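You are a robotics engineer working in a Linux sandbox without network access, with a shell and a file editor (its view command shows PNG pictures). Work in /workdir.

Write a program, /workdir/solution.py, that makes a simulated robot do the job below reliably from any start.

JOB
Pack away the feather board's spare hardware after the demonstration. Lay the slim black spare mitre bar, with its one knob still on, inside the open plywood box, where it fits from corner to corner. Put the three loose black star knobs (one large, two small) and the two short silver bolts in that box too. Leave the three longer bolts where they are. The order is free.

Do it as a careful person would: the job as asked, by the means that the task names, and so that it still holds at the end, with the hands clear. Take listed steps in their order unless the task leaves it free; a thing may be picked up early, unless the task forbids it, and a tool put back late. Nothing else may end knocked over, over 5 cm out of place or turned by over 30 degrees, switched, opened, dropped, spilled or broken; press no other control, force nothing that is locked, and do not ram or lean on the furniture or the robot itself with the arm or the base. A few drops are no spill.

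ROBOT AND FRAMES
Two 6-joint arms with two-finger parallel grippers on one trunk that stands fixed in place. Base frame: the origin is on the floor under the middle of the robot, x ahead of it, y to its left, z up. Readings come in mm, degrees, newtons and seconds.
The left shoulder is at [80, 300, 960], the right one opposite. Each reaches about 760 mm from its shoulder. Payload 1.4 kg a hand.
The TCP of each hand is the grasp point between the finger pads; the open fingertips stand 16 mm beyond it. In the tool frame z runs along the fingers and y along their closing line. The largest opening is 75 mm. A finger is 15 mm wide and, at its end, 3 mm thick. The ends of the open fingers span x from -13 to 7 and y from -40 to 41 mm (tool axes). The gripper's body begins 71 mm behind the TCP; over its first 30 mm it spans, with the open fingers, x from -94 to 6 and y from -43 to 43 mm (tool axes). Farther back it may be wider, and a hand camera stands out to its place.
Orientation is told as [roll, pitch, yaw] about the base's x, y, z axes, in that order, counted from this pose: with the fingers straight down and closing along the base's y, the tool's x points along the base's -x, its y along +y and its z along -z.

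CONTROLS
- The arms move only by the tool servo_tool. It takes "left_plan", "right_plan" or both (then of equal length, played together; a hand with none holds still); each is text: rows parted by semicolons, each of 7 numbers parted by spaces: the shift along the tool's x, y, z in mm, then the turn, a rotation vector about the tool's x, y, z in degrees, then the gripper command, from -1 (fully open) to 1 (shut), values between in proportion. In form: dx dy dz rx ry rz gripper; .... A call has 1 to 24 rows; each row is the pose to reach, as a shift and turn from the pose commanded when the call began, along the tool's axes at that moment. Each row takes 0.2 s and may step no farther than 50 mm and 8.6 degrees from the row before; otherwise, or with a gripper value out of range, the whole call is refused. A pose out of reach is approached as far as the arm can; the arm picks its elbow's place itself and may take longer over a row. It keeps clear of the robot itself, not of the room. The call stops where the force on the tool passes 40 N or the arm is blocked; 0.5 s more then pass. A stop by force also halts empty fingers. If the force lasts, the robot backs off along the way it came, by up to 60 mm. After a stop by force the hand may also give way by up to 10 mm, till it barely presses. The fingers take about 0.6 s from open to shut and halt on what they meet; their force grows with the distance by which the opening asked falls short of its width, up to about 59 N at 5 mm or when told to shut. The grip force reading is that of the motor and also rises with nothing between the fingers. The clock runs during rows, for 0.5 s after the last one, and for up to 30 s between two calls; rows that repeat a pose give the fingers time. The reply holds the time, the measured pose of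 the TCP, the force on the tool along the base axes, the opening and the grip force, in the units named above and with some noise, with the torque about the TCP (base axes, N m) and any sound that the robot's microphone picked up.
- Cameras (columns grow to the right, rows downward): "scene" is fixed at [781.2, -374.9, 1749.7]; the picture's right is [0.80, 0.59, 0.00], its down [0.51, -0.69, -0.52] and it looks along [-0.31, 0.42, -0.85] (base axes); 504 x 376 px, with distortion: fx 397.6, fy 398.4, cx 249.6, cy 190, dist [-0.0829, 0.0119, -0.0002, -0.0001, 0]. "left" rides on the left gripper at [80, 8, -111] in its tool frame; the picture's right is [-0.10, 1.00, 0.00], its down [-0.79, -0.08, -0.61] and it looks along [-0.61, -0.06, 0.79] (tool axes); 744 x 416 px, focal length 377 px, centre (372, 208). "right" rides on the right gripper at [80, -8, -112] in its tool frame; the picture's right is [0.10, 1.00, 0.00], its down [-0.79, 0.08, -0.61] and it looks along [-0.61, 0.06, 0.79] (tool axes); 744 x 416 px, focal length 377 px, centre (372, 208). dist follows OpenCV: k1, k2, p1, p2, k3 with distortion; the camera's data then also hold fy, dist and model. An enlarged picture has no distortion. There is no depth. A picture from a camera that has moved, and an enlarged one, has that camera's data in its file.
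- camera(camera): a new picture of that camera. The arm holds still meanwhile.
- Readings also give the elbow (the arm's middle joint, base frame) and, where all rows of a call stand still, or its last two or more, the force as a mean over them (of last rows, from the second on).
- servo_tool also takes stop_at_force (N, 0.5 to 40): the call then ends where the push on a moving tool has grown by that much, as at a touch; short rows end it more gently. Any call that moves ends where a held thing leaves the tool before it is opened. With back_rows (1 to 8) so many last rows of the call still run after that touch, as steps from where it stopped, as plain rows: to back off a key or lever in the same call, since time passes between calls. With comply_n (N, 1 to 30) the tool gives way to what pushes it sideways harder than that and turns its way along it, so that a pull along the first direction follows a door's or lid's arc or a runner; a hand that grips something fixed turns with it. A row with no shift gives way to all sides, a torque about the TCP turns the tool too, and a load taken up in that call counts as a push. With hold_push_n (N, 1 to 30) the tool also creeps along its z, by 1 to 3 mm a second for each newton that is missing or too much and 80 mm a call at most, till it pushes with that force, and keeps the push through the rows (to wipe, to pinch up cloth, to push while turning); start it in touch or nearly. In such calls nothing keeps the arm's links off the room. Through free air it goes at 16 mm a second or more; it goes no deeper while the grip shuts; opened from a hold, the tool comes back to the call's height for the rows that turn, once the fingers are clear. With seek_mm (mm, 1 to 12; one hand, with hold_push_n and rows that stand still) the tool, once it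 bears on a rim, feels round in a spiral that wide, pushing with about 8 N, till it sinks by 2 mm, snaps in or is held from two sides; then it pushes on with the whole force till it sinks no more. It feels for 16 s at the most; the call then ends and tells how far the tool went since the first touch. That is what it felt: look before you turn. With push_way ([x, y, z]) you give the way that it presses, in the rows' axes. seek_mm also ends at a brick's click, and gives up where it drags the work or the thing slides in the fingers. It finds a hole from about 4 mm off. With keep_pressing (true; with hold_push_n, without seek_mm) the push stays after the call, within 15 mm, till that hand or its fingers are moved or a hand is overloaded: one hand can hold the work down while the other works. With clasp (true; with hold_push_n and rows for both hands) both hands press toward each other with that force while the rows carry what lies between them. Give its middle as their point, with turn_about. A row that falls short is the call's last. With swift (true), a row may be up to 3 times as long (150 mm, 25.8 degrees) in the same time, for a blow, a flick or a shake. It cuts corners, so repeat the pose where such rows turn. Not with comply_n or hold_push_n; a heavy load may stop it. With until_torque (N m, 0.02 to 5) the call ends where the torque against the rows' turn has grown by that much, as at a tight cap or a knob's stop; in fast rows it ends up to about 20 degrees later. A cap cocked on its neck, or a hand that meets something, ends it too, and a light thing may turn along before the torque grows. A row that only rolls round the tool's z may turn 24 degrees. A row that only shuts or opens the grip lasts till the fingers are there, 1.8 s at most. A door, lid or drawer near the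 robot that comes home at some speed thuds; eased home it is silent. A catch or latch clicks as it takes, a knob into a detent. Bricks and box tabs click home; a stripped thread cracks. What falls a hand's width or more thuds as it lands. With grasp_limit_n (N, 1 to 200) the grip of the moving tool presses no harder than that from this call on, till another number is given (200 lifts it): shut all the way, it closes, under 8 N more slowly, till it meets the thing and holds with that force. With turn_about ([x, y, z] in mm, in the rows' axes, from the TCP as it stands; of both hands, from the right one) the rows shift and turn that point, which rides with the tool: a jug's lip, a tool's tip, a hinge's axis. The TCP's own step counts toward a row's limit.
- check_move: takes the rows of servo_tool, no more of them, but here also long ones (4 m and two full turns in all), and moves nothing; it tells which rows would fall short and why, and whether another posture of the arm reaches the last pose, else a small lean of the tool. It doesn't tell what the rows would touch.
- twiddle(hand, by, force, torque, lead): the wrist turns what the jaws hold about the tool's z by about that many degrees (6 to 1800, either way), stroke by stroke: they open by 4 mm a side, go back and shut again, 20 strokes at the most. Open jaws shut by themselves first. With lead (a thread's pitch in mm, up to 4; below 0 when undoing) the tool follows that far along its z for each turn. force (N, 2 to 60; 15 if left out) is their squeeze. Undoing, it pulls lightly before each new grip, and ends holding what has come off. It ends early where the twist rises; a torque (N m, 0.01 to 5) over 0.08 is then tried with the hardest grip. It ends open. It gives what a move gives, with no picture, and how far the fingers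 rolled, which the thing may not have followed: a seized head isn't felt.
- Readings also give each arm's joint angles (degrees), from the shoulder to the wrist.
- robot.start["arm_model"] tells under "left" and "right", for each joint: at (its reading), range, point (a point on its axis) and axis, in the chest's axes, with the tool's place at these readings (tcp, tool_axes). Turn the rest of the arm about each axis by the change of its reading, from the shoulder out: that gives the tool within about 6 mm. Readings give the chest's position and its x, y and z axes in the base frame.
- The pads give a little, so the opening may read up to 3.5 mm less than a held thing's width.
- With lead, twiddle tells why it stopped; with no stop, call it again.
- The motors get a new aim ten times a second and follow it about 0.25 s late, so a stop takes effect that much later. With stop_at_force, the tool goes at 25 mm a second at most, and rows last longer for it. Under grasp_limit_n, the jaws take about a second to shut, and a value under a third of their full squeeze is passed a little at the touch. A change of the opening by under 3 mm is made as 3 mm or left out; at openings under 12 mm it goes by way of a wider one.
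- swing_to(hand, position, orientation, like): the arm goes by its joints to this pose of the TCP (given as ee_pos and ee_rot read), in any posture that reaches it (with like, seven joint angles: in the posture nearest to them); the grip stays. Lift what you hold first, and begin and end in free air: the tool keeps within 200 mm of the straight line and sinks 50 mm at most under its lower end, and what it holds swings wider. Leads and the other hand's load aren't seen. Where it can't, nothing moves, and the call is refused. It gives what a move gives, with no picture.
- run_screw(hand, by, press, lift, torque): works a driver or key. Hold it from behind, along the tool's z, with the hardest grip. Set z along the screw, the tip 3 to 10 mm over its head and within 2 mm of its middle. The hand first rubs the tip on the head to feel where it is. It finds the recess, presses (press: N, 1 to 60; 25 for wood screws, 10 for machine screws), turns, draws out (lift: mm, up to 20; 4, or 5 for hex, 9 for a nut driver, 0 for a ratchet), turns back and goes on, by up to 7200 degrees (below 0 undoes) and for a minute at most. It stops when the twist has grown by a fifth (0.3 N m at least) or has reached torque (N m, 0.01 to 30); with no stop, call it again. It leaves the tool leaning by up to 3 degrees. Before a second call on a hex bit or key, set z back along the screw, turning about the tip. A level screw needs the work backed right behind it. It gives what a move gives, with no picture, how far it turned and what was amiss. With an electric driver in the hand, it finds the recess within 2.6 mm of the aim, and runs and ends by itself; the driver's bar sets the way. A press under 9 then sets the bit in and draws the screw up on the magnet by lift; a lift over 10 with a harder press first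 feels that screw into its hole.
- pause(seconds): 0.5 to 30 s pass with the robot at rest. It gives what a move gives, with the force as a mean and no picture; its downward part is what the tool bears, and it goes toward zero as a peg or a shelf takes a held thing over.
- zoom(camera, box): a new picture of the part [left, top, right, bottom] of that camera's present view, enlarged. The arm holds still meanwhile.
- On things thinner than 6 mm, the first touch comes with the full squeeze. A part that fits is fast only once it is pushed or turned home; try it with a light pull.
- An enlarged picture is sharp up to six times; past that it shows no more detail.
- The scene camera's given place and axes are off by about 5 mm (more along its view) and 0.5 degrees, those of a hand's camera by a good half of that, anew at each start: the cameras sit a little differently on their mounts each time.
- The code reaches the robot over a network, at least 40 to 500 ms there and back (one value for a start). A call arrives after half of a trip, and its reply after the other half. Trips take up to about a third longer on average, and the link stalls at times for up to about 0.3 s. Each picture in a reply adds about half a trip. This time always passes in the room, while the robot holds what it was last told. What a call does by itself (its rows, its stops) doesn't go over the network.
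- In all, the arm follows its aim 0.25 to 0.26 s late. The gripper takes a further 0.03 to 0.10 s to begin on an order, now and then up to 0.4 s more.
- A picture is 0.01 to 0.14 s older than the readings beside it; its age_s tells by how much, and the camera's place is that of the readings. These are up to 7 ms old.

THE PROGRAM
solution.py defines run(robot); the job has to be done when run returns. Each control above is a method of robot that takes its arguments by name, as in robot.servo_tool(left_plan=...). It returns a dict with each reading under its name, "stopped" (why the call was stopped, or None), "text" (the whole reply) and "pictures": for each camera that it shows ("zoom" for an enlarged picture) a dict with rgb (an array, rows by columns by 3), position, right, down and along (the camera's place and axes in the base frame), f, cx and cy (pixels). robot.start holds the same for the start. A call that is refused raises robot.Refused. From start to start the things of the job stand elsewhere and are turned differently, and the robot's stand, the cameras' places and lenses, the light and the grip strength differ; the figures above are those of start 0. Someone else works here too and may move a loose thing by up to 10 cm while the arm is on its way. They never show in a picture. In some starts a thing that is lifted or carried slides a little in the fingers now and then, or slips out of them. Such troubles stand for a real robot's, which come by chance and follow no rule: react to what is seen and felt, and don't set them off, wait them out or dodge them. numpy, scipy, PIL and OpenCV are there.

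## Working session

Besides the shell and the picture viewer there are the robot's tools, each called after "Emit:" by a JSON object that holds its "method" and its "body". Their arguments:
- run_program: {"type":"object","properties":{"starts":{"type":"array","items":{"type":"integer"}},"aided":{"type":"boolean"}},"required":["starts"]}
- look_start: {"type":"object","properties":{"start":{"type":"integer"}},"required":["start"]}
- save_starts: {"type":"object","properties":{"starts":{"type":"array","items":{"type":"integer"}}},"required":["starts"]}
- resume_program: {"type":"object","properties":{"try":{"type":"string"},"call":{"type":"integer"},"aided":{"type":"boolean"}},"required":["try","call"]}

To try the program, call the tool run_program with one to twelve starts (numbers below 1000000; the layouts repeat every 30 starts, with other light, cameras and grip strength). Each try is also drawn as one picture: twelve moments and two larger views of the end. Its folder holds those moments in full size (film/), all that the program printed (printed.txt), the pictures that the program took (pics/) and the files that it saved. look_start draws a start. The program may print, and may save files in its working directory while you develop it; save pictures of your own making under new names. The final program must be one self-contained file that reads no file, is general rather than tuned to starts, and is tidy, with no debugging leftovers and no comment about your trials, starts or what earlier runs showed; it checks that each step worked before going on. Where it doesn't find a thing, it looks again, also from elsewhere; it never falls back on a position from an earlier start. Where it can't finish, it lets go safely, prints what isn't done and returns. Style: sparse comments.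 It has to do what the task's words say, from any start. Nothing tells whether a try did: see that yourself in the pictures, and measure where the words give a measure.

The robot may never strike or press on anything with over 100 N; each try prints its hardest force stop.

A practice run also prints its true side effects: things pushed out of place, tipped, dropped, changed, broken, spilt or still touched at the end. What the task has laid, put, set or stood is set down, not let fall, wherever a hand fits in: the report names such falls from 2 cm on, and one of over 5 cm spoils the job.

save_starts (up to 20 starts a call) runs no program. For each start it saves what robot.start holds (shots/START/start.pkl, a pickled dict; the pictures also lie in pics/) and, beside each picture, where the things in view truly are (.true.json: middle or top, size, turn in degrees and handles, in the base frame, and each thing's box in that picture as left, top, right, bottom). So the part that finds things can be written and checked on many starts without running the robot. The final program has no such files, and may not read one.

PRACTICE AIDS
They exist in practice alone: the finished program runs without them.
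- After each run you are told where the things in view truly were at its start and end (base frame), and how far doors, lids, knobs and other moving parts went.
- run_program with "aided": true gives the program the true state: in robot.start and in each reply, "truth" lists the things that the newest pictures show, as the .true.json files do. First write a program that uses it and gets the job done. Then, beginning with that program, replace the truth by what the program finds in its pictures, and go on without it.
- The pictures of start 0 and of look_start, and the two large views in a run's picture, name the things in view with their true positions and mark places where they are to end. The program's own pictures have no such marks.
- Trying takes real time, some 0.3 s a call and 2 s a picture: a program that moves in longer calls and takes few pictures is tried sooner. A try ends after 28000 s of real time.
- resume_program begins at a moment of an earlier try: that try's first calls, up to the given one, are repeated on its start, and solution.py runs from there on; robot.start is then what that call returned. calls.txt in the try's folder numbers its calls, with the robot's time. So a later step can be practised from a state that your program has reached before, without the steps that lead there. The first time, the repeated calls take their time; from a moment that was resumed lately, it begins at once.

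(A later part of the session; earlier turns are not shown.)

```bash
cd /workdir && ls -la src dev tmp && wc -l src/*.py && cat build.py
```

```text
dev:
total 16
drwxr-xr-x 2 agent agent 4096 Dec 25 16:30 .
drwxr-xr-x 9 agent agent 4096 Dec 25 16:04 ..
-rw-r--r-- 1 agent agent  624 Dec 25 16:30 rec.py
-rw-r--r-- 1 agent agent 1160 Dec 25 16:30 tiles.py

src:
total 64
drwxr-xr-x 2 agent agent  4096 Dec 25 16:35 .
drwxr-xr-x 9 agent agent  4096 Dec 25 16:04 ..
-rw-r--r-- 1 agent agent 10396 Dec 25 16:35 a_geometry.py
-rw-r--r-- 1 agent agent  9464 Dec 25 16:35 b_view.py
-rw-r--r-- 1 agent agent  8601 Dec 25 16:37 bb_find.py
-rw-r--r-- 1 agent agent  6857 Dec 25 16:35 c_arm.py
-rw-r--r-- 1 agent agent  9516 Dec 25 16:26 d_plan.py

tmp:
total 505980
drwxr-xr-x 2 agent agent      4096 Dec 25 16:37 .
drwxr-xr-x 9 agent agent      4096 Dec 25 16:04 ..
-rw-r--r-- 1 agent agent   2359717 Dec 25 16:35 a.png
-rw-r--r-- 1 agent agent      4413 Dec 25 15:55 base.py
-rw-r--r-- 1 agent agent 146242080 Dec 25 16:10 cal.pkl
-rw-r--r-- 1 agent agent    127376 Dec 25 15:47 cal_006_start0.pkl
-rw-r--r-- 1 agent agent    126154 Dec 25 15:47 cal_006_start6.pkl
-rw-r--r-- 1 agent agent    129423 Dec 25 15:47 cal_006_start7.pkl
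-rw-r--r-- 1 agent agent      3219 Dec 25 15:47 calib.py
-rw-r--r-- 1 agent agent      1257 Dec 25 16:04 data.py
-rw-r--r-- 1 agent agent      1053 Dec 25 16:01 fr.py
-rw-r--r-- 1 agent agent     44834 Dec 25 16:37 lib.py
-rw-r--r-- 1 agent agent   2563734 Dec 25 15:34 m0.png
-rw-r--r-- 1 agent agent   2527239 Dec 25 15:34 m12.png
-rw-r--r-- 1 agent agent   2396231 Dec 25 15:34 m18.png
-rw-r--r-- 1 agent agent   2733598 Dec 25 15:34 m24.png
-rw-r--r-- 1 agent agent   2542758 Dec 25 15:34 m6.png
-rw-r--r-- 1 agent agent       485 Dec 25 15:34 mont.py
-rw-r--r-- 1 agent agent      3096 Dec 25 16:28 o1.txt
-rw-r--r-- 1 agent agent      3072 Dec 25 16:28 o2.txt
-rw-r--r-- 1 agent agent      1681 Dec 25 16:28 o3.txt
-rw-r--r-- 1 agent agent      2672 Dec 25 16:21 pack_00.png
-rw-r--r-- 1 agent agent      2767 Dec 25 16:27 pack_08.png
-rw-r--r-- 1 agent agent      2577 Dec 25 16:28 pack_09.png
-rw-r--r-- 1 agent agent      2664 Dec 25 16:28 pack_10.png
-rw-r--r-- 1 agent agent      2584 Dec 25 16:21 pack_15.png
-rw-r--r-- 1 agent agent      2808 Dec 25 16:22 pack_22.png
-rw-r--r-- 1 agent agent      2704 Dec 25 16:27 pack_29.png
-rw-r--r-- 1 agent agent   1316877 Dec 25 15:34 s0.png
-rw-r--r-- 1 agent agent 354867691 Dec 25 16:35 scenes.pkl
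-rw-r--r-- 1 agent agent      1531 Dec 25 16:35 scenes.py
-rw-r--r-- 1 agent agent      1028 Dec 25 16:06 t2.py
-rw-r--r-- 1 agent agent      1349 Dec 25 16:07 t3.py
-rw-r--r-- 1 agent agent       721 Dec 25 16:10 t4.py
-rw-r--r-- 1 agent agent      1002 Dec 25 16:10 t5.py
-rw-r--r-- 1 agent agent       853 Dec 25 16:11 t6.py
-rw-r--r-- 1 agent agent       781 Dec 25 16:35 t7.py
-rw-r--r-- 1 agent agent      1515 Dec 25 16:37 t8.py
-rw-r--r-- 1 agent agent       598 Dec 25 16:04 t_box.py
-rw-r--r-- 1 agent agent      3766 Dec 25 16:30 t_plan.py
-rw-r--r-- 1 agent agent      2245 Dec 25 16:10 views.py
  261 src/a_geometry.py
  210 src/b_view.py
  161 src/bb_find.py
  153 src/c_arm.py
  181 src/d_plan.py
  966 total
import glob, sys
src = ''.join(open(f).read() for f in sorted(glob.glob('/workdir/src/*.py')))
open('/workdir/tmp/lib.py', 'w').write(src)
if len(sys.argv) > 1:
    extra = ''.join(open(f'/workdir/dev/{n}.py').read() for n in sys.argv[1:] if n != 'final')
    open('/workdir/solution.py', 'w').write(src + extra)
```

```bash
cd /workdir && cat src/a_geometry.py src/b_view.py
```

```text
"""Pack the spare mitre bar, three star knobs and two short bolts into the plywood box.

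Lengths are in mm, angles in degrees, poses are 4x4 matrices in the base frame.
"""
import copy
from collections import namedtuple

import cv2
import numpy as np
from scipy.ndimage import map_coordinates
from scipy.optimize import least_squares
from scipy.spatial.transform import Rotation

TABLE_Z, PANEL_Z, FLOOR_Z, RIM_Z = 870.0, 890.0, 875.0, 933.0
BOARD_Z, HOVER_Z = 1022.0, 980.0
PANEL_HALF = (203.0, 123.0)
BOX_OUTER, BOX_INNER = (105.0, 87.5), (100.0, 82.5)


# ---------------------------------------------------------------- geometry

def frame(position=(0, 0, 0), rotation=None):
    position = np.asarray(position, float)
    rotation = np.eye(3) if rotation is None else rotation
    pose = np.zeros(np.broadcast_shapes(position.shape[:-1], rotation.shape[:-2]) + (4, 4))
    pose[..., :3, :3], pose[..., :3, 3], pose[..., 3, 3] = rotation, position, 1
    return pose


def turn(axes, *angles):
    angles = np.stack(np.broadcast_arrays(*angles), -1)
    spin = Rotation.from_euler(axes, angles.reshape(-1, len(axes)), degrees=True)
    return spin.as_matrix().reshape(angles.shape[:-1] + (3, 3))


def flat(x, y, z, yaw):
    return frame(np.stack(np.broadcast_arrays(x, y, z), -1), turn('z', yaw))


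def carry(pose, points):
    return points @ np.swapaxes(pose[..., :3, :3], -1, -2) + pose[..., None, :3, 3]


def inverse(pose):
    return np.linalg.inv(pose)


def shifted(pose, by):
    pose = pose.copy()
    pose[..., :3, 3] += by
    return pose


def nudged(pose, step, pivot):
    """The pose after a shift step[:3] and a turn step[3:] about the pivot."""
    spin = Rotation.from_rotvec(step[..., 3:], degrees=True).as_matrix()
    return frame(pivot + step[..., :3] - spin @ pivot, spin) @ pose


def difference(a, b):
    spin = Rotation.from_matrix(a[..., :3, :3] @ np.swapaxes(b[..., :3, :3], -1, -2))
    return np.concatenate([a[..., :3, 3] - b[..., :3, 3], spin.as_rotvec(degrees=True)], -1)


def yaw_of(pose):
    return np.degrees(np.arctan2(pose[..., 1, 0], pose[..., 0, 0]))


def tilt_of(pose):
    return np.degrees(np.arccos(np.clip(pose[..., 2, 2], -1, 1)))


def levelled(pose, z):
    return flat(pose[0, 3], pose[1, 3], z, yaw_of(pose))


def apart(a, b):
    return np.hypot(*(a[:2, 3] - b[:2, 3]))


def wrap(angle, period):
    return (angle + period / 2) % period - period / 2


def unit(v):
    return v / np.maximum(np.linalg.norm(v, axis=-1, keepdims=True), 1e-9)


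def grid(*axes):
    return [a.ravel().astype(float) for a in np.meshgrid(*axes, indexing='ij')]


def rectangle(x0, x1, y0, y1, step=None):
    """Counter-clockwise outline, with a point about every step."""
    corners = np.array([[x0, y0], [x1, y0], [x1, y1], [x0, y1]], float)
    if step is None:
        return corners
    return np.vstack([np.linspace(a, b, int(np.ceil(np.linalg.norm(b - a) / step)), endpoint=False)
                      for a, b in zip(corners, np.roll(corners, -1, 0))])


def centred(half, step=None):
    return rectangle(-half[0], half[0], -half[1], half[1], step)


def circle(radius, x=0.0, y=0.0, count=16):
    angle = np.linspace(0, 2 * np.pi, count, endpoint=False)
    return np.c_[x + radius * np.cos(angle), y + radius * np.sin(angle)]


def at_height(outline, z):
    return np.c_[outline, np.full(len(outline), z)]


def prism(outline, *heights):
    return np.vstack([at_height(outline, z) for z in heights])


# ---------------------------------------------------------------- shapes

def walls(inner, outer, low):
    return [(-outer[0], outer[0], inner[1], outer[1], 0, low, 0), (-outer[0], outer[0], -outer[1], -inner[1], 0, low, 0),
            (inner[0], outer[0], -outer[1], outer[1], 0, low, 0), (-outer[0], -inner[0], -outer[1], outer[1], 0, low, 0)]


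# Upright solids: a rectangle x0, x1, y0, y1, grown by a radius, between two heights.
SHAPES = {
    'bar': [(-107.5, 107.5, -9.5, 9.5, 0, 0, 9.5), (88, 88, 0, 0, 27, 15, 41), (88, 88, 0, 0, 4, 41, 56)],
    'large knob': [(0, 0, 0, 0, 10, 0, 14), (0, 0, 0, 0, 26.5, 14, 30)],
    'small knob': [(0, 0, 0, 0, 9, 0, 12), (-9, 9, -9, 9, 9, 12, 27)],
    'short bolt': [(-17, 12, -4, 4, 0, 0, 9), (12, 17, -6.5, 6.5, 0, 0, 12)],
    'long bolt': [(-30, 25, -4, 4, 0, 0, 9), (25, 30, -6.5, 6.5, 0, 0, 12)],
    'box': walls(BOX_INNER, BOX_OUTER, TABLE_Z - RIM_Z),
    'panel': [(-PANEL_HALF[0], PANEL_HALF[0], -PANEL_HALF[1], PANEL_HALF[1], 0, TABLE_Z - PANEL_Z, 0)],
    'tall board': [(-20, 272, -23, 19, 0, -152, -24), (34, 258, -54, -23, 0, -152, -36), (16, 34, -42, -23, 0, -152, -36),
                   (0, 0, 0, 0, 27, -24, 1), (200, 200, 0, 0, 27, -24, 1), (52, 172, -16, 16, 0, -24, 52),
                   (85, 230, 19, 32, 0, -152, -62)],
}


def outline(solid, step=None):
    x0, x1, y0, y1, radius = solid[:5]
    if not radius:
        return rectangle(x0, x1, y0, y1, step)
    ring = circle(radius, count=20 if step is None else max(8, int(6.3 * radius / step)))
    return ring + np.where(ring > 0, (x1, y1), (x0, y0))


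class Body:
    def __init__(self, kind, pose, solids=None):
        self.kind, self.pose, self.solids = kind, pose, solids or SHAPES[kind]
        self.height = max(solid[6] for solid in self.solids)

    @property
    def place(self):
        return self.pose[:3, 3]

    def cloud(self, step=7):
        return np.vstack([prism(outline(solid, step), *solid[5:]) for solid in self.solids])

    def blocks(self):
        return [carry(self.pose, prism(outline(solid), *solid[5:])) for solid in self.solids]

    def gap(self, clouds, far=30.0):
        """Least distance from each cloud of points, below zero where they overlap."""
        points, gaps = clouds.reshape(-1, 3), np.full(len(clouds), far)
        for block, (x0, x1, y0, y1, radius, _, top) in zip(self.blocks(), self.solids):
            near = np.flatnonzero(points[:, 2] < block[:, 2].max() + far)
            near = near[((points[near, :2] > block[:, :2].min(0) - far)
                         & (points[near, :2] < block[:, :2].max(0) + far)).all(1)]
            x, y, z = carry(inverse(self.pose), points[near]).T
            dx, dy = np.maximum(x0 - x, x - x1), np.maximum(y0 - y, y - y1)
            beside = corner_distance(dx, dy) - radius
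            np.minimum.at(gaps, near // clouds.shape[1], corner_distance(beside, z - top))
        return gaps


def corner_distance(a, b):
    return np.hypot(np.maximum(a, 0), np.maximum(b, 0)) + np.minimum(np.maximum(a, b), 0)


FINGER_Z = (-62, -52, -42, -22, -2, 16)
FINGER_FRONT = (-94, -92, -62, -40, -22, -6)
FINGER_THICK = (28, 28, 25, 17, 9, 3.5)
FINGERS_DOWN = np.diag([-1.0, 1.0, -1.0])
WIDEST = 75.0


def attitude(heading, lean, sway=0.0):
    """Fingers leaning toward the heading and swayed to its left, closing across it."""
    return turn('ZXY', heading, sway, -np.asarray(lean)) @ FINGERS_DOWN


def finger_slice(z, opening, side, step=None):
    front, thick = np.interp(z, FINGER_Z, FINGER_FRONT), np.interp(z, FINGER_Z, FINGER_THICK)
    return at_height(rectangle(front, 6, opening / 2, opening / 2 + thick, step) * [1, side], z)


def hand_blocks(opening):
    """Convex parts of the gripper that its own camera sees, in the tool frame."""
    parts = [np.vstack([finger_slice(a, opening, side), finger_slice(b, opening, side)])
             for side in (1, -1) for a, b in zip(FINGER_Z, FINGER_Z[1:])]
    half = max(46, opening / 2 + 28)
    return parts + [prism(rectangle(-94, 8, -half, half), -60, -86)]


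def hand_cloud(step):
    """Points on the shut hand in the tool frame, and the way each moves as it opens."""
    finger = np.vstack([finger_slice(z, 0, 1, 1.6 * step) for z in np.arange(16, -63, -step)])
    rigid = np.vstack([prism(rectangle(-94, 8, -46, 46, 2 * step), -62, -86),
                       prism(circle(30, -44, count=10), -110, -135, -160, -190),
                       prism(rectangle(75, 99, -20, 20, 12), -108, -132),
                       prism(rectangle(0, 75, -12, 12, 15), -114)])
    sides = np.r_[np.ones(len(finger)), -np.ones(len(finger)), np.zeros(len(rigid))]
    return np.vstack([finger, finger * [1, -1, 1], rigid]), np.outer(sides, [0, 0.5, 0])


WRIST_MOTOR = prism(circle(31, y=-168, count=10), -75, -110, -146)[:, [2, 0, 1]]


# ---------------------------------------------------------------- kinematics

class Chain:
    def __init__(self, model, chest):
        self.joints = [i for i, axis in enumerate(model['axis']) if any(axis)]
        self.rest = np.array(model['at'], float)[self.joints]
        self.limits = np.array(model['range'], float)[self.joints]
        self.points = np.array(model['point'], float)[self.joints] + chest
        self.axes = unit(np.array(model['axis'], float)[self.joints])
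        self.tool = frame(np.add(model['tcp'], chest),
                          Rotation.from_matrix(np.array(model['tool_axes']).T).as_matrix())

    def links(self, q):
        """Each link's displacement from the rest posture, for postures q (n by 6)."""
        out, pose = [], np.eye(4)
        for axis, point, angle in zip(self.axes, self.points, np.radians(q - self.rest).T):
            spin = Rotation.from_rotvec(angle[:, None] * axis).as_matrix()
            pose = pose @ frame(point - spin @ point, spin)
            out.append(pose)
        return np.stack(out, 1)

    def pose(self, q):
        return (self.links(np.atleast_2d(q))[:, -1] @ self.tool).reshape(np.shape(q)[:-1] + (4, 4))

    def solve(self, goals, seed, rounds=14):
        q = np.array(np.broadcast_to(seed, (len(goals), 6)))
        weight = np.array([1, 1, 1, 2.5, 2.5, 2.5])
        for _ in range(rounds):
            links = self.links(q)
            pose = links[:, -1] @ self.tool
            error = difference(goals, pose) * weight
            axes = np.einsum('njab,jb->nja', links[..., :3, :3], self.axes)
            pivots = np.einsum('njab,jb->nja', links[..., :3, :3], self.points) + links[..., :3, 3]
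            levers = np.radians(np.cross(axes, pose[:, None, :3, 3] - pivots))
            slope = np.concatenate([levers, axes], -1) * weight
            step = np.linalg.solve(slope @ np.swapaxes(slope, 1, 2) + 0.01 * np.eye(6),
                                   slope @ error[..., None])[..., 0]
            q += step * np.minimum(1, 25 / (np.abs(step).max(1, keepdims=True) + 1e-9))
        return q, np.linalg.norm(error, axis=1) < 0.5


# ---------------------------------------------------------------- pictures

def camera_pose(picture):
    axes = np.array([picture['right'], picture['down'], picture['along']], float).T
    return frame(picture['position'], Rotation.from_matrix(axes).as_matrix())


def square(size):
    return np.ones((size, size), np.uint8)


def warmth(rgb):
    return (rgb[..., 0] - rgb[..., 2]) / (rgb[..., 0] + 25)


def lightness(rgb):
    return np.log(rgb.mean(-1) + 12)


class View:
    """A picture with its camera; `free` marks the pixels that show the room."""

    def __init__(self, picture, correction=np.eye(4)):
        self.rgb = np.array(picture['rgb'], np.float32)
        self.pose = correction @ camera_pose(picture)
        self.focal = np.array([picture['f'], picture.get('fy', picture['f'])])
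        self.centre = np.array([picture['cx'], picture['cy']])
        self.lens = picture.get('dist')
        self.size = np.array(self.rgb.shape[1::-1])
        self.free = np.ones(self.rgb.shape[:2], np.uint8)

    def project(self, points):
        local = (points - self.pose[:3, 3]) @ self.pose[:3, :3]
        xy = np.clip(local[..., :2] / np.maximum(local[..., 2:], 5), -20, 20)
        if self.lens is not None:
            r2 = np.minimum((xy ** 2).sum(-1, keepdims=True), 1.5)
            xy = xy * (1 + r2 * (self.lens[0] + r2 * (self.lens[1] + r2 * self.lens[4])))
        return xy * self.focal + self.centre - 0.5

    def lookup(self, image, pixels):
        column, row = np.moveaxis(np.rint(pixels).astype(int), -1, 0)
        inside = (column >= 0) & (row >= 0) & (column < self.size[0]) & (row < self.size[1])
        return image[row * inside, column * inside] * inside

    def sees(self, points):
        return self.lookup(self.free, self.project(points)) > 0

    def grain(self, point):
        """Size of a pixel at the point."""
        return np.linalg.norm(point - self.pose[:3, 3]) / self.focal[0]

    def shadow(self, blocks):
        """Mask of the pixels covered by convex blocks."""
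        mask = np.zeros_like(self.free)
        for block in blocks:
            if ((block - self.pose[:3, 3]) @ self.pose[:3, 2]).max() > 5:
                hull = cv2.convexHull(np.rint(16 * self.project(block)).astype(np.int32))
                cv2.fillConvexPoly(mask, hull, 1, shift=4)
        return mask

    def without(self, blocks, margin=2):
        view = copy.copy(self)
        view.free = self.free * (1 - cv2.dilate(self.shadow(blocks), square(2 * margin + 1)))
        return view

    def smooth(self, sigma):
        return cv2.GaussianBlur(self.rgb, (0, 0), sigma)


class Plan:
    """The top view of a level plane, put together from views; later ones lie on top."""

    def __init__(self, views, z, area, step):
        self.z, self.step = z, step
        x, y = np.meshgrid(np.arange(area[0], area[1], step), np.arange(area[2], area[3], step))
        self.points = np.stack([x, y, np.full_like(x, z)], -1)
        self.rgb = np.zeros(x.shape + (3,), np.float32)
        self.free, self.covered = np.zeros((2,) + x.shape, bool)
        for view in views:
            pixels = view.project(self.points).astype(np.float32)
            blur = 0.4 * step / view.grain(self.points[len(x) // 2, x.shape[1] // 2])
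            part = cv2.remap(view.smooth(max(blur, 0.3)), pixels, None, cv2.INTER_LINEAR,
                             borderMode=cv2.BORDER_REPLICATE)
            free, covered = view.lookup(view.free, pixels) > 0, view.lookup(np.ones_like(view.free), pixels) > 0
            use = free | covered & ~self.free | ~self.covered
            self.rgb[use] = part[use]
            self.free |= free
            self.covered |= covered

    def blurred(self, image, sigma):
        return cv2.GaussianBlur(image, (0, 0), sigma / self.step)

    def stencil(self, outlines, yaw=0.0):
        """Averaging kernel for what lies within an odd number of the outlines."""
        half = int(max(np.linalg.norm(o, axis=1).max() for o in outlines) / self.step) + 2
        kernel = np.zeros((8 * half + 4,) * 2, np.float32)
        cv2.fillPoly(kernel, [np.rint(4 * (o @ turn('z', yaw)[:2, :2].T / self.step + half) + 1.5).astype(np.int32)
                              for o in outlines], 1)
        kernel = cv2.resize(kernel, (2 * half + 1,) * 2, interpolation=cv2.INTER_AREA)
        return kernel / kernel.sum()

    def mean(self, image, outlines, yaw=0.0):
        return cv2.filter2D(image.astype(np.float32), -1, self.stencil(outlines, yaw), borderType=cv2.BORDER_CONSTANT)

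    def seen_mean(self, image, outlines, yaw=0.0):
        """The mean over the visible part, and that part's share."""
        share = self.mean(self.free, outlines, yaw)
        return self.mean(image * self.free, outlines, yaw) / np.maximum(share, 0.02), share

    def sample(self, image, points):
        column, row = np.moveaxis((points[..., :2] - self.points[0, 0, :2]) / self.step, -1, 0)
        return map_coordinates(image.astype(np.float32), [row, column], order=1)

    def peaks(self, score, yaws, spacing, least, count=8):
        """The best places as (value, pose), where score(yaw) is a map."""
        best, angles, found = np.full(self.free.shape, -np.inf), np.zeros(self.free.shape), []
        for yaw in yaws:
            values = score(yaw)
            angles[values > best] = yaw
            best = np.maximum(best, values)
        while len(found) < count and best.max() > least:
            at = np.unravel_index(best.argmax(), best.shape)
            found.append((float(best[at]), flat(*self.points[at], angles[at])))
            best[np.linalg.norm(self.points - self.points[at], axis=-1) < spacing] = -np.inf
        return found


def sides(half, count):
    """Points on a rectangle's sides, with the sides' directions and outward normals."""
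    t = np.linspace(-0.94, 0.94, count)[:, None]
    points, along, outward = [], [], []
    for x, y in ((1, 0), (0, 1), (-1, 0), (0, -1)):
        points.append((np.array([x, y]) + t * [-y, x]) * half)
        along.append(np.tile([-y, x, 0.0], (count, 1)))
        outward.append(np.tile([x, y, 0.0], (count, 1)))
    return at_height(np.vstack(points), 0.0), np.vstack(along), np.vstack(outward)


def rectangle_edges(*rectangles):
    """Edges of rectangles (half sizes, 1 if brighter outside or else -1)."""
    parts = [(*sides(half, 36), sign) for half, sign in rectangles]
    points, along, bright = (np.vstack(part) for part in zip(*[(p, a, sign * o) for p, a, o, sign in parts]))

    def edges(view, pose):
        pixels, ahead, aside = (view.project(carry(pose, points + step)) for step in (0, along, bright))
        normals = unit((ahead - pixels)[:, ::-1] * [1, -1])
        return points, normals * np.sign(((aside - pixels) * normals).sum(1))[:, None]

    return edges


def silhouette_edges(solids):
    """Edges of a dark body's outline."""
    points = Body('', np.eye(4), solids).cloud(2)

    def edges(view, pose):
        mask = cv2.GaussianBlur(view.shadow(Body('', pose, solids).blocks()).astype(np.float32), (0, 0), 1.5)
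        pixels = view.project(carry(pose, points))
        cover, down, right = (map_coordinates(image, pixels.T[::-1], order=1) for image in (mask, *np.gradient(mask)))
        rim = (cover > 0.2) & (cover < 0.72)
        return points[rim], -unit(np.c_[right, down][rim])

    return edges


def find_edges(view, image, pixels, normals, reach):
    """Search along the normals for the nearest strong step up in the image."""
    offsets = np.arange(-reach - 1, reach + 1.01, 0.25)
    line = pixels[:, None] + offsets[:, None] * normals[:, None]
    profile = map_coordinates(image, [line[..., 1], line[..., 0]], order=1, mode='nearest')
    step, offsets = profile[:, 8:] - profile[:, :-8], offsets[4:-4]
    best = (step * np.exp(-0.5 * (offsets / reach) ** 2)).argmax(1)
    seen = view.lookup(view.free, line).all(1)
    return pixels + offsets[best, None] * normals, seen, seen & (step[np.arange(len(best)), best] > 9)


Fit = namedtuple('Fit', 'pose share count')


def fit_edges(sights, edges, pose, spread, pivot, reaches):
    """Fit a pose to edges in sights, which are pairs of a view and a grey image.

    The spread of the shift and of the turn about the pivot is given along the pose's own axes.
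    Returns the pose with the share and number of the visible edge points that agree.
    """
    step, pivot, spread = np.zeros(6), carry(inverse(pose), pivot[None])[0], np.array(spread, float)

    def moved(step):
        return pose @ nudged(np.eye(4), step, pivot)

    def misfit(step):
        return np.concatenate([((view.project(carry(moved(step), points)) - found) * normals).sum(1)
                               for view, points, found, normals in matches])

    def cost(step):
        error = misfit(step) / max(0.7, reach / 5)
        return np.r_[np.sign(error) * np.sqrt(np.log1p(error ** 2)), 1.5 * step / spread]

    for reach in reaches:
        matches, visible = [], 0
        for view, image in sights:
            points, normals = edges(view, moved(step))
            found, seen, good = find_edges(view, image, view.project(carry(moved(step), points)), normals, reach)
            matches.append((view, points[good], found[good], normals[good]))
            visible += seen.sum()
        step = least_squares(cost, step, x_scale=spread, max_nfev=15).x
    agree = int((np.abs(misfit(step)) < 1.4).sum())
    return Fit(moved(step), agree / max(visible, 1), agree)
```

```bash
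cd /workdir && cat src/bb_find.py src/c_arm.py
```

```text
# ---------------------------------------------------------------- finding things

RIM_EDGES = rectangle_edges((BOX_INNER, 1), (BOX_OUTER, -1))
LOBES = [(88 + x, 88 + x, y, y, 9, 25, 41) for x, y in circle(17.5, count=5)]
BAR_SOLIDS = SHAPES['bar'][::2] + [(88, 88, 0, 0, 20, 25, 41), (88, 88, 0, 0, 10, 9, 25)] + LOBES


def around(place, reach):
    return place[0] - reach, place[0] + reach, place[1] - reach, place[1] + reach


def search_box(views, area):
    """Likely poses of the rim: a pale ring with plywood inside."""
    plan = Plan(views, RIM_Z, area, 2.0)
    ridge = np.minimum(cv2.morphologyEx(np.log(plan.rgb[..., 2] + 12), cv2.MORPH_TOPHAT, square(9)), 0.5) * plan.free
    wood = np.clip(warmth(plan.rgb), 0, 0.35) * plan.free

    def score(yaw):
        return (plan.mean(ridge, [centred(BOX_OUTER), centred(BOX_INNER)], yaw)
                + plan.mean(wood, [centred(np.subtract(BOX_INNER, 5))], yaw))

    return [pose for _, pose in plan.peaks(score, np.arange(0, 180, 2.0), 40, 0.15, 2)]


def align_box(view, box, spread, pivot):
    """Coarse fit of the rim in a view whose camera pose is uncertain."""
    rgb = view.smooth(0.8)
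    width = int(np.clip(20 / view.grain(box[:3, 3]), 9, 45))
    ridge = cv2.morphologyEx(np.log(rgb[..., 2] + 12), cv2.MORPH_TOPHAT, square(width))
    by_wood = cv2.dilate(cv2.erode((warmth(rgb) > 0.3).astype(np.uint8), square(3)), square(width))
    pale = (ridge > 0.3) & (by_wood > 0) & (rgb[..., 0] > 120) & (rgb[..., 0] >= rgb[..., 2])
    distance = cv2.distanceTransform((~pale).astype(np.uint8), cv2.DIST_L2, 3)
    points = sides(np.add(BOX_INNER, BOX_OUTER) / 2, 14)[0]
    random, steps = np.random.default_rng(0), np.zeros((1, 6))
    for scale, cap in ((1, 40), (0.4, 25), (0.2, 14), (0.1, 8), (0.05, 5), (0.025, 4)):
        steps = steps[np.arange(6000) % len(steps)] + scale * np.array(spread) * random.normal(size=(6000, 6))
        pixels = view.project(carry(nudged(box, steps, pivot), points))
        miss = np.where(view.lookup(view.free, pixels) > 0, np.minimum(view.lookup(distance, pixels) / cap, 1), 0.55)
        steps = steps[np.argsort(miss.mean(1) + 0.004 * ((steps / spread) ** 2).sum(1))[:60]]
    return nudged(box, steps[0], pivot)


def fit_box(view, box, spread, pivot):
    return fit_edges([(view, view.smooth(0.7)[..., 1:].mean(-1))], RIM_EDGES, box, spread, pivot, (6, 4, 3))


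def find_panel(view, area):
    plan = Plan([view], PANEL_Z, area, 4.0)
    red = np.clip(plan.rgb[..., 0] - plan.rgb[..., 2], 0, 40)

    def score(yaw):
        inside, share = plan.seen_mean(red, [centred(PANEL_HALF)], yaw)
        outside = plan.seen_mean(red, [centred(PANEL_HALF), centred(np.add(PANEL_HALF, 24))], yaw)[0]
        return (inside - outside) * np.minimum(share / 0.4, 1)

    for _, pose in plan.peaks(score, np.arange(-90, 90, 2.0), 50, 5, 1):
        rgb = view.smooth(0.9)
        fit = fit_edges([(view, rgb[..., 0] - rgb[..., 2])], rectangle_edges((PANEL_HALF, -1)), pose,
                        (15, 15, 0.1, 0.01, 0.01, 3), pose[:3, 3], (5, 3))
        return Body('panel', levelled(fit.pose, PANEL_Z))


def brass_map(plan):
    """How much each place looks like a knob's brass insert in its black head."""
    light = lightness(plan.rgb)
    centre = plan.mean(light, [circle(4.2)])
    ring = plan.stencil([circle(13), circle(8)])
    brightest = cv2.dilate(plan.blurred(light, 1.6), (ring > ring.max() / 2).astype(np.uint8))
    contrast = np.minimum(centre - plan.mean(light, [circle(12), circle(6.5)]), centre - brightest + 0.45)
    colour = plan.blurred(plan.rgb, 1.5)
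    golden = (warmth(colour) > 0.15) & (colour[..., 1] > 0.68 * colour[..., 0]) | (colour[..., 1] > 0.9 * plan.rgb.max())
    return contrast * golden * plan.free


def find_board(views, area):
    """The tall feather board: a black body with two knobs on top."""
    wide, plan = views[0], Plan(views, BOARD_Z, area, 1.0)
    light, brass, rated = lightness(wide.rgb), brass_map(plan), []
    brass_near = cv2.dilate(brass, square(5))
    for _, spot in plan.peaks(lambda _: brass, [0], 20, 0.45, 12):
        for yaw, along in zip(*grid(np.arange(-12, 13, 1.5), (0, -200))):
            board = Body('tall board', flat(*spot[:3, 3], yaw) @ frame((along, 0, 0)))
            inside = wide.shadow(board.blocks())
            if inside.sum() > 1000:
                beside = cv2.dilate(inside, square(9)) - inside
                knobs = plan.sample(brass_near, carry(board.pose, np.array([[0.0, 0, 0], [200, 0, 0]])))
                rated.append((light[beside > 0].mean() - light[inside > 0].mean() - light[inside > 0].std()
                              + 0.2 * knobs.clip(0, 0.8).sum() - 0.012 * abs(yaw) + 0.0001 * along, board))
    if rated:
        return max(rated, key=lambda pair: pair[0])[1]


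def find_knobs(views, z, area):
    plan = Plan(views, z + 28.5, area, 0.8)
    brass, light, found = brass_map(plan), plan.blurred(lightness(plan.rgb), 1.0), []
    angles = np.linspace(0, 2 * np.pi, 60, endpoint=False)
    for value, pose in plan.peaks(lambda _: brass, [0], 30, 0.55):
        holes = []
        for count, radius in ((4, 13.3), (5, 17)):
            ring = sum(plan.sample(light, pose[:2, 3] + circle(radius + out, count=60)) for out in (-1.5, 0, 1.5))
            holes.append(-(ring * np.exp(1j * count * angles)).mean())
        large = abs(holes[1]) > abs(holes[0])
        yaw = np.degrees(np.angle(holes[1])) / 5 if large else np.degrees(np.angle(holes[0])) / 4 + 45
        found.append((value, Body('large knob' if large else 'small knob', flat(*pose[:2, 3], z, yaw))))
        found[-1][1].holes = np.abs(holes)
    return found


def fit_bar(views, pose, spread, pivot):
    sights = [(view, 60 * lightness(view.smooth(0.8))) for view in views]
    reaches = np.clip(np.array([9, 5, 2.5, 1.5]) / views[0].grain(pose[:3, 3]), 3, 24)
    return fit_edges(sights, silhouette_edges(BAR_SOLIDS), pose, spread, pivot, reaches)


def find_bars(views, z, area):
    plan = Plan(views, z + 8, area, 2.0)
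    light = lightness(plan.rgb)

    def score(yaw):
        bar, share = plan.seen_mean(light, [rectangle(-100, 100, -7, 7)], yaw)
        beside = [plan.seen_mean(light, [rectangle(-60, 60, y, y + 6)], yaw)[0] for y in (-23, 17)]
        return np.minimum(np.minimum(*beside) - bar, 1.5) * np.minimum(share / 0.5, 1)

    found = []
    for _, line in plan.peaks(score, np.arange(0, 180, 2.0), 90, 0.25, 4):
        poses = [levelled(line, z) @ flat(along, 0, 0, yaw) for along, yaw in zip(*grid(np.arange(-60, 61, 5), (0, 180)))]
        view = max(views, key=lambda view: view.sees(carry(line, at_height(rectangle(-110, 110, -9, 9, 9), 0))).sum())
        pose = max(poses, key=lambda pose: darkness(view, Body('bar', pose, BAR_SOLIDS)))
        fit = fit_bar([view], pose, (10, 5, 0.1, 0.01, 0.01, 3), pose[:3, 3])
        if fit.count > 60 and fit.share > 0.8:
            found.append((fit.share, Body('bar', levelled(fit.pose, z))))
    return found


def darkness(view, body):
    """How much darker the picture is within the body's outline than around it."""
    inside = view.shadow(body.blocks())
    beside = cv2.dilate(inside, square(2 * int(5 / view.grain(body.place)) + 3)) - inside
    inner, outer = (lightness(view.rgb[mask * view.free > 0]) for mask in (inside, beside))
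    return outer.mean() - inner.mean() if min(len(inner), len(outer)) > 20 else 0.0


def find_bolts(views, z, area):
    """Short bolts: a T-shaped patch that stands out from quiet surroundings at both ends."""
    plan = Plan(views, z + 4.5, area, 0.8)
    rgb = plan.blurred(plan.rgb, 0.5)
    ground = cv2.medianBlur(np.clip(rgb * 255 / rgb.max(), 0, 255).astype(np.uint8), 33) * (rgb.max() / 255)
    change = np.log((rgb + 15) / (ground + 15))
    odd = np.minimum(np.abs(change.mean(-1)) + 1.5 * np.abs(change[..., 0] - change[..., 2]), 0.35) / 0.35
    silver = (warmth(rgb) < 0.22) & (rgb.mean(-1) > 0.22 * rgb.max())
    body, ground = odd * silver * plan.free, np.where(plan.free, odd, 0.6)

    def score(yaw):
        parts = [plan.mean(body, [rectangle(*part)], yaw) for part in ((-16, -2, -3, 3), (-2, 12, -3, 3), (12, 17, -6, 6))]
        ends = [plan.mean(ground, [rectangle(*part)], yaw) for part in ((-29, -20.5, -4, 4), (20.5, 29, -4, 4))]
        beside = [plan.mean(ground, [rectangle(-17, 9, y, y + 5)], yaw) for y in (-11, 6)]
        return (np.mean(parts, 0) + np.min(parts, 0)) / 2 - 0.7 * np.maximum(*ends) - 0.3 * np.mean(beside, 0)

    return [(value, Body('short bolt', levelled(pose, z))) for value, pose in plan.peaks(score, np.arange(0, 360, 10.0), 20, 0.1)]


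# ---------------------------------------------------------------- the arms

class Trouble(Exception):
    """A step did not go as planned."""


class Arm:
    """Postures q are joint readings plus calibrated offsets; poses are true ones."""

    FRICTION = np.array([0.2, 0.55, 0.4, 0.3, 0.25, 0.3])
    ELBOW_STRAIGHT = 19.0

    def __init__(self, robot, side):
        self.robot, self.side = robot, side
        self.chain = Chain(robot.start['arm_model'][side], robot.start['chest position'])
        self.shoulder = self.chain.points[0]
        self.limits = self.chain.limits + [2.5, -2.5]
        self.limits[2, 0] = self.ELBOW_STRAIGHT
        self.offsets, self.sag, self.play = np.zeros((3, 6))
        self.base, self.trim = np.eye(4), np.eye(4)
        self.width, self.load = WIDEST, None
        self.read(robot.start)
        self.aim = self.angles

    def read(self, reply):
        self.angles = np.array(reply[self.side + '_joint angles'], float)[self.chain.joints]
        self.opening = reply[self.side + '_opening']

    @property
    def q(self):
        return self.angles + self.offsets

    @property
    def pose(self):
        return self.pose_at(self.q)

    def pose_at(self, q):
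        return self.trim @ self.chain.pose(q)

    def bearing(self, point):
        """Distance and heading of a point from the shoulder."""
        x, y = np.moveaxis(np.asarray(point)[..., :2] - self.shoulder[:2], -1, 0)
        return np.hypot(x, y), np.degrees(np.arctan2(y, x))

    def postures(self, poses, seed=None):
        """Postures for poses, and how many degrees each has to spare (below 0: out of reach)."""
        if seed is None:
            seed = np.tile([0.0, 50, 65, 50, 90, 0], (len(poses), 1))
            seed[:, 0] = self.bearing(poses[:, :3, 3])[1] * self.chain.axes[0, 2]
        q, solved = self.chain.solve(inverse(self.trim) @ poses, seed)
        spare = np.minimum(q - self.offsets - self.limits[:, 0], self.limits[:, 1] - q + self.offsets).min(1)
        return q, np.where(solved, spare, -30.0)

    def cloud(self, q, opening, load=None, step=6):
        """Points on the hand and its load for each posture."""
        links = self.trim @ self.chain.links(q)
        shut, parting = hand_cloud(step)
        tool = links[:, 5] @ self.chain.tool
        parts = [carry(tool, shut + parting * np.reshape(opening, (-1, 1, 1))),
                 carry(links[:, 4] @ self.chain.tool, WRIST_MOTOR)]
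        if load is not None:
            parts.append(carry(tool @ load.pose, load.cloud(step + 1)))
        return np.concatenate(parts, 1).astype(np.float32)

    def follow(self, path, width=None, touching=False):
        """Play postures as rows, leading each joint by its sag and friction."""
        self.width = self.width if width is None else width
        for first in range(0, len(path), 22):
            last, aims = self.q, []
            for q in path[first:first + 22]:
                self.play = np.clip(self.play + (q - last) / 0.15, -1, 1)
                aims.append(q - self.offsets + self.sag + self.FRICTION * self.play)
                last = q
            self.send(aims)
            slack = self.aim - self.angles
            if not touching:
                self.sag = np.where(np.abs(self.play) > 0.99, slack - self.FRICTION * self.play,
                                    np.clip(self.sag, slack - self.FRICTION, slack + self.FRICTION))
            self.play = np.clip((slack - self.sag) / self.FRICTION, -1, 1)

    def send(self, aims):
        rows = difference(inverse(self.chain.pose(self.aim)) @ self.chain.pose(np.array(aims)), np.eye(4))
        grip = 1 - 2 * self.width / WIDEST
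        plan = '; '.join(' '.join(f'{value:.3f}' for value in (*row, grip)) for row in rows)
        reply = self.robot.servo_tool(**{self.side + '_plan': plan})
        self.read(reply)
        self.aim = aims[-1]
        if reply['stopped'] or 'out of reach' in reply['text']:
            self.aim, self.play = self.angles + self.sag, np.zeros(6)
            raise Trouble(f"the {self.side} arm stopped: {reply['stopped'] or 'out of reach'}")

    def set_fingers(self, width):
        self.width = width
        self.send([self.aim] * 3)

    def sweep(self, waypoints, stride, width=None):
        """Go through postures along straight lines in joint space."""
        path, last = [], self.q
        for q in waypoints:
            steps = self.chain.pose(np.linspace(last, q, 13))
            steps = np.linalg.norm(difference(steps[1:], steps[:-1]).reshape(-1, 2, 3), axis=2)
            count = int(np.ceil(12 * (steps / [stride, 5.5]).max() + 1e-3))
            path.extend(np.linspace(last, q, count + 1)[1:])
            last = q
        self.follow(path, width)

    def glide(self, goal, stride=12.0, width=None, touching=False):
        """Move the tool in a straight line."""
        start = self.pose
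        way = difference(goal, start)
        count = int(np.ceil(max(np.linalg.norm(way[:3]) / stride, np.linalg.norm(way[3:]) / 4, 1)))
        path, spare = self.postures(nudged(start, np.linspace(0, way, count + 1)[1:], start[:3, 3]), self.q)
        if spare.min() < -2:
            raise Trouble(f'the {self.side} arm cannot reach')
        self.follow(path, width, touching)

    def settle(self, goal, within=1.5, stride=12.0, width=None):
        self.glide(goal, stride, width)
        for _ in range(2):
            if np.linalg.norm(difference(goal, self.pose)[:3]) > within:
                self.glide(goal)

    def touch(self, goal, depth):
        """Feel downward from the goal by at most depth; tells whether something bears the hand."""
        for sunk in np.arange(4, depth + 4.1, 4):
            below = shifted(goal, [0, 0, -sunk])
            self.glide(below, 4.0, touching=True)
            if self.pose[2, 3] - below[2, 3] > 3.0:
                return True
        return False

    def relax(self):
        """Stop pressing, without moving."""
        self.play = np.zeros(6)
        self.send([self.angles + self.sag])

    def look(self):
        picture = self.robot.camera(camera=self.side)['pictures'][self.side]
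        view = View(picture, self.pose @ inverse(self.chain.pose(self.angles)))
        return view.without([carry(self.pose, block) for block in hand_blocks(self.opening)], 7)

    def calibrate(self, sightings):
        """Fit joint offsets and a shift to pairs of joint readings and true tool poses."""
        angles, poses = map(np.array, zip(*sightings))

        def misfit(x):
            error = difference(shifted(self.chain.pose(angles + x[:6]), x[6:]), poses)
            return np.r_[(error / [2, 2, 2, 0.3, 0.3, 0.3]).ravel(), x[:6] / 2, x[6:] / [5, 5, 2]]

        x = least_squares(misfit, np.zeros(9), loss='soft_l1', f_scale=1.5).x
        self.offsets, self.base, self.trim = x[:6], frame(x[6:]), frame(x[6:])
```

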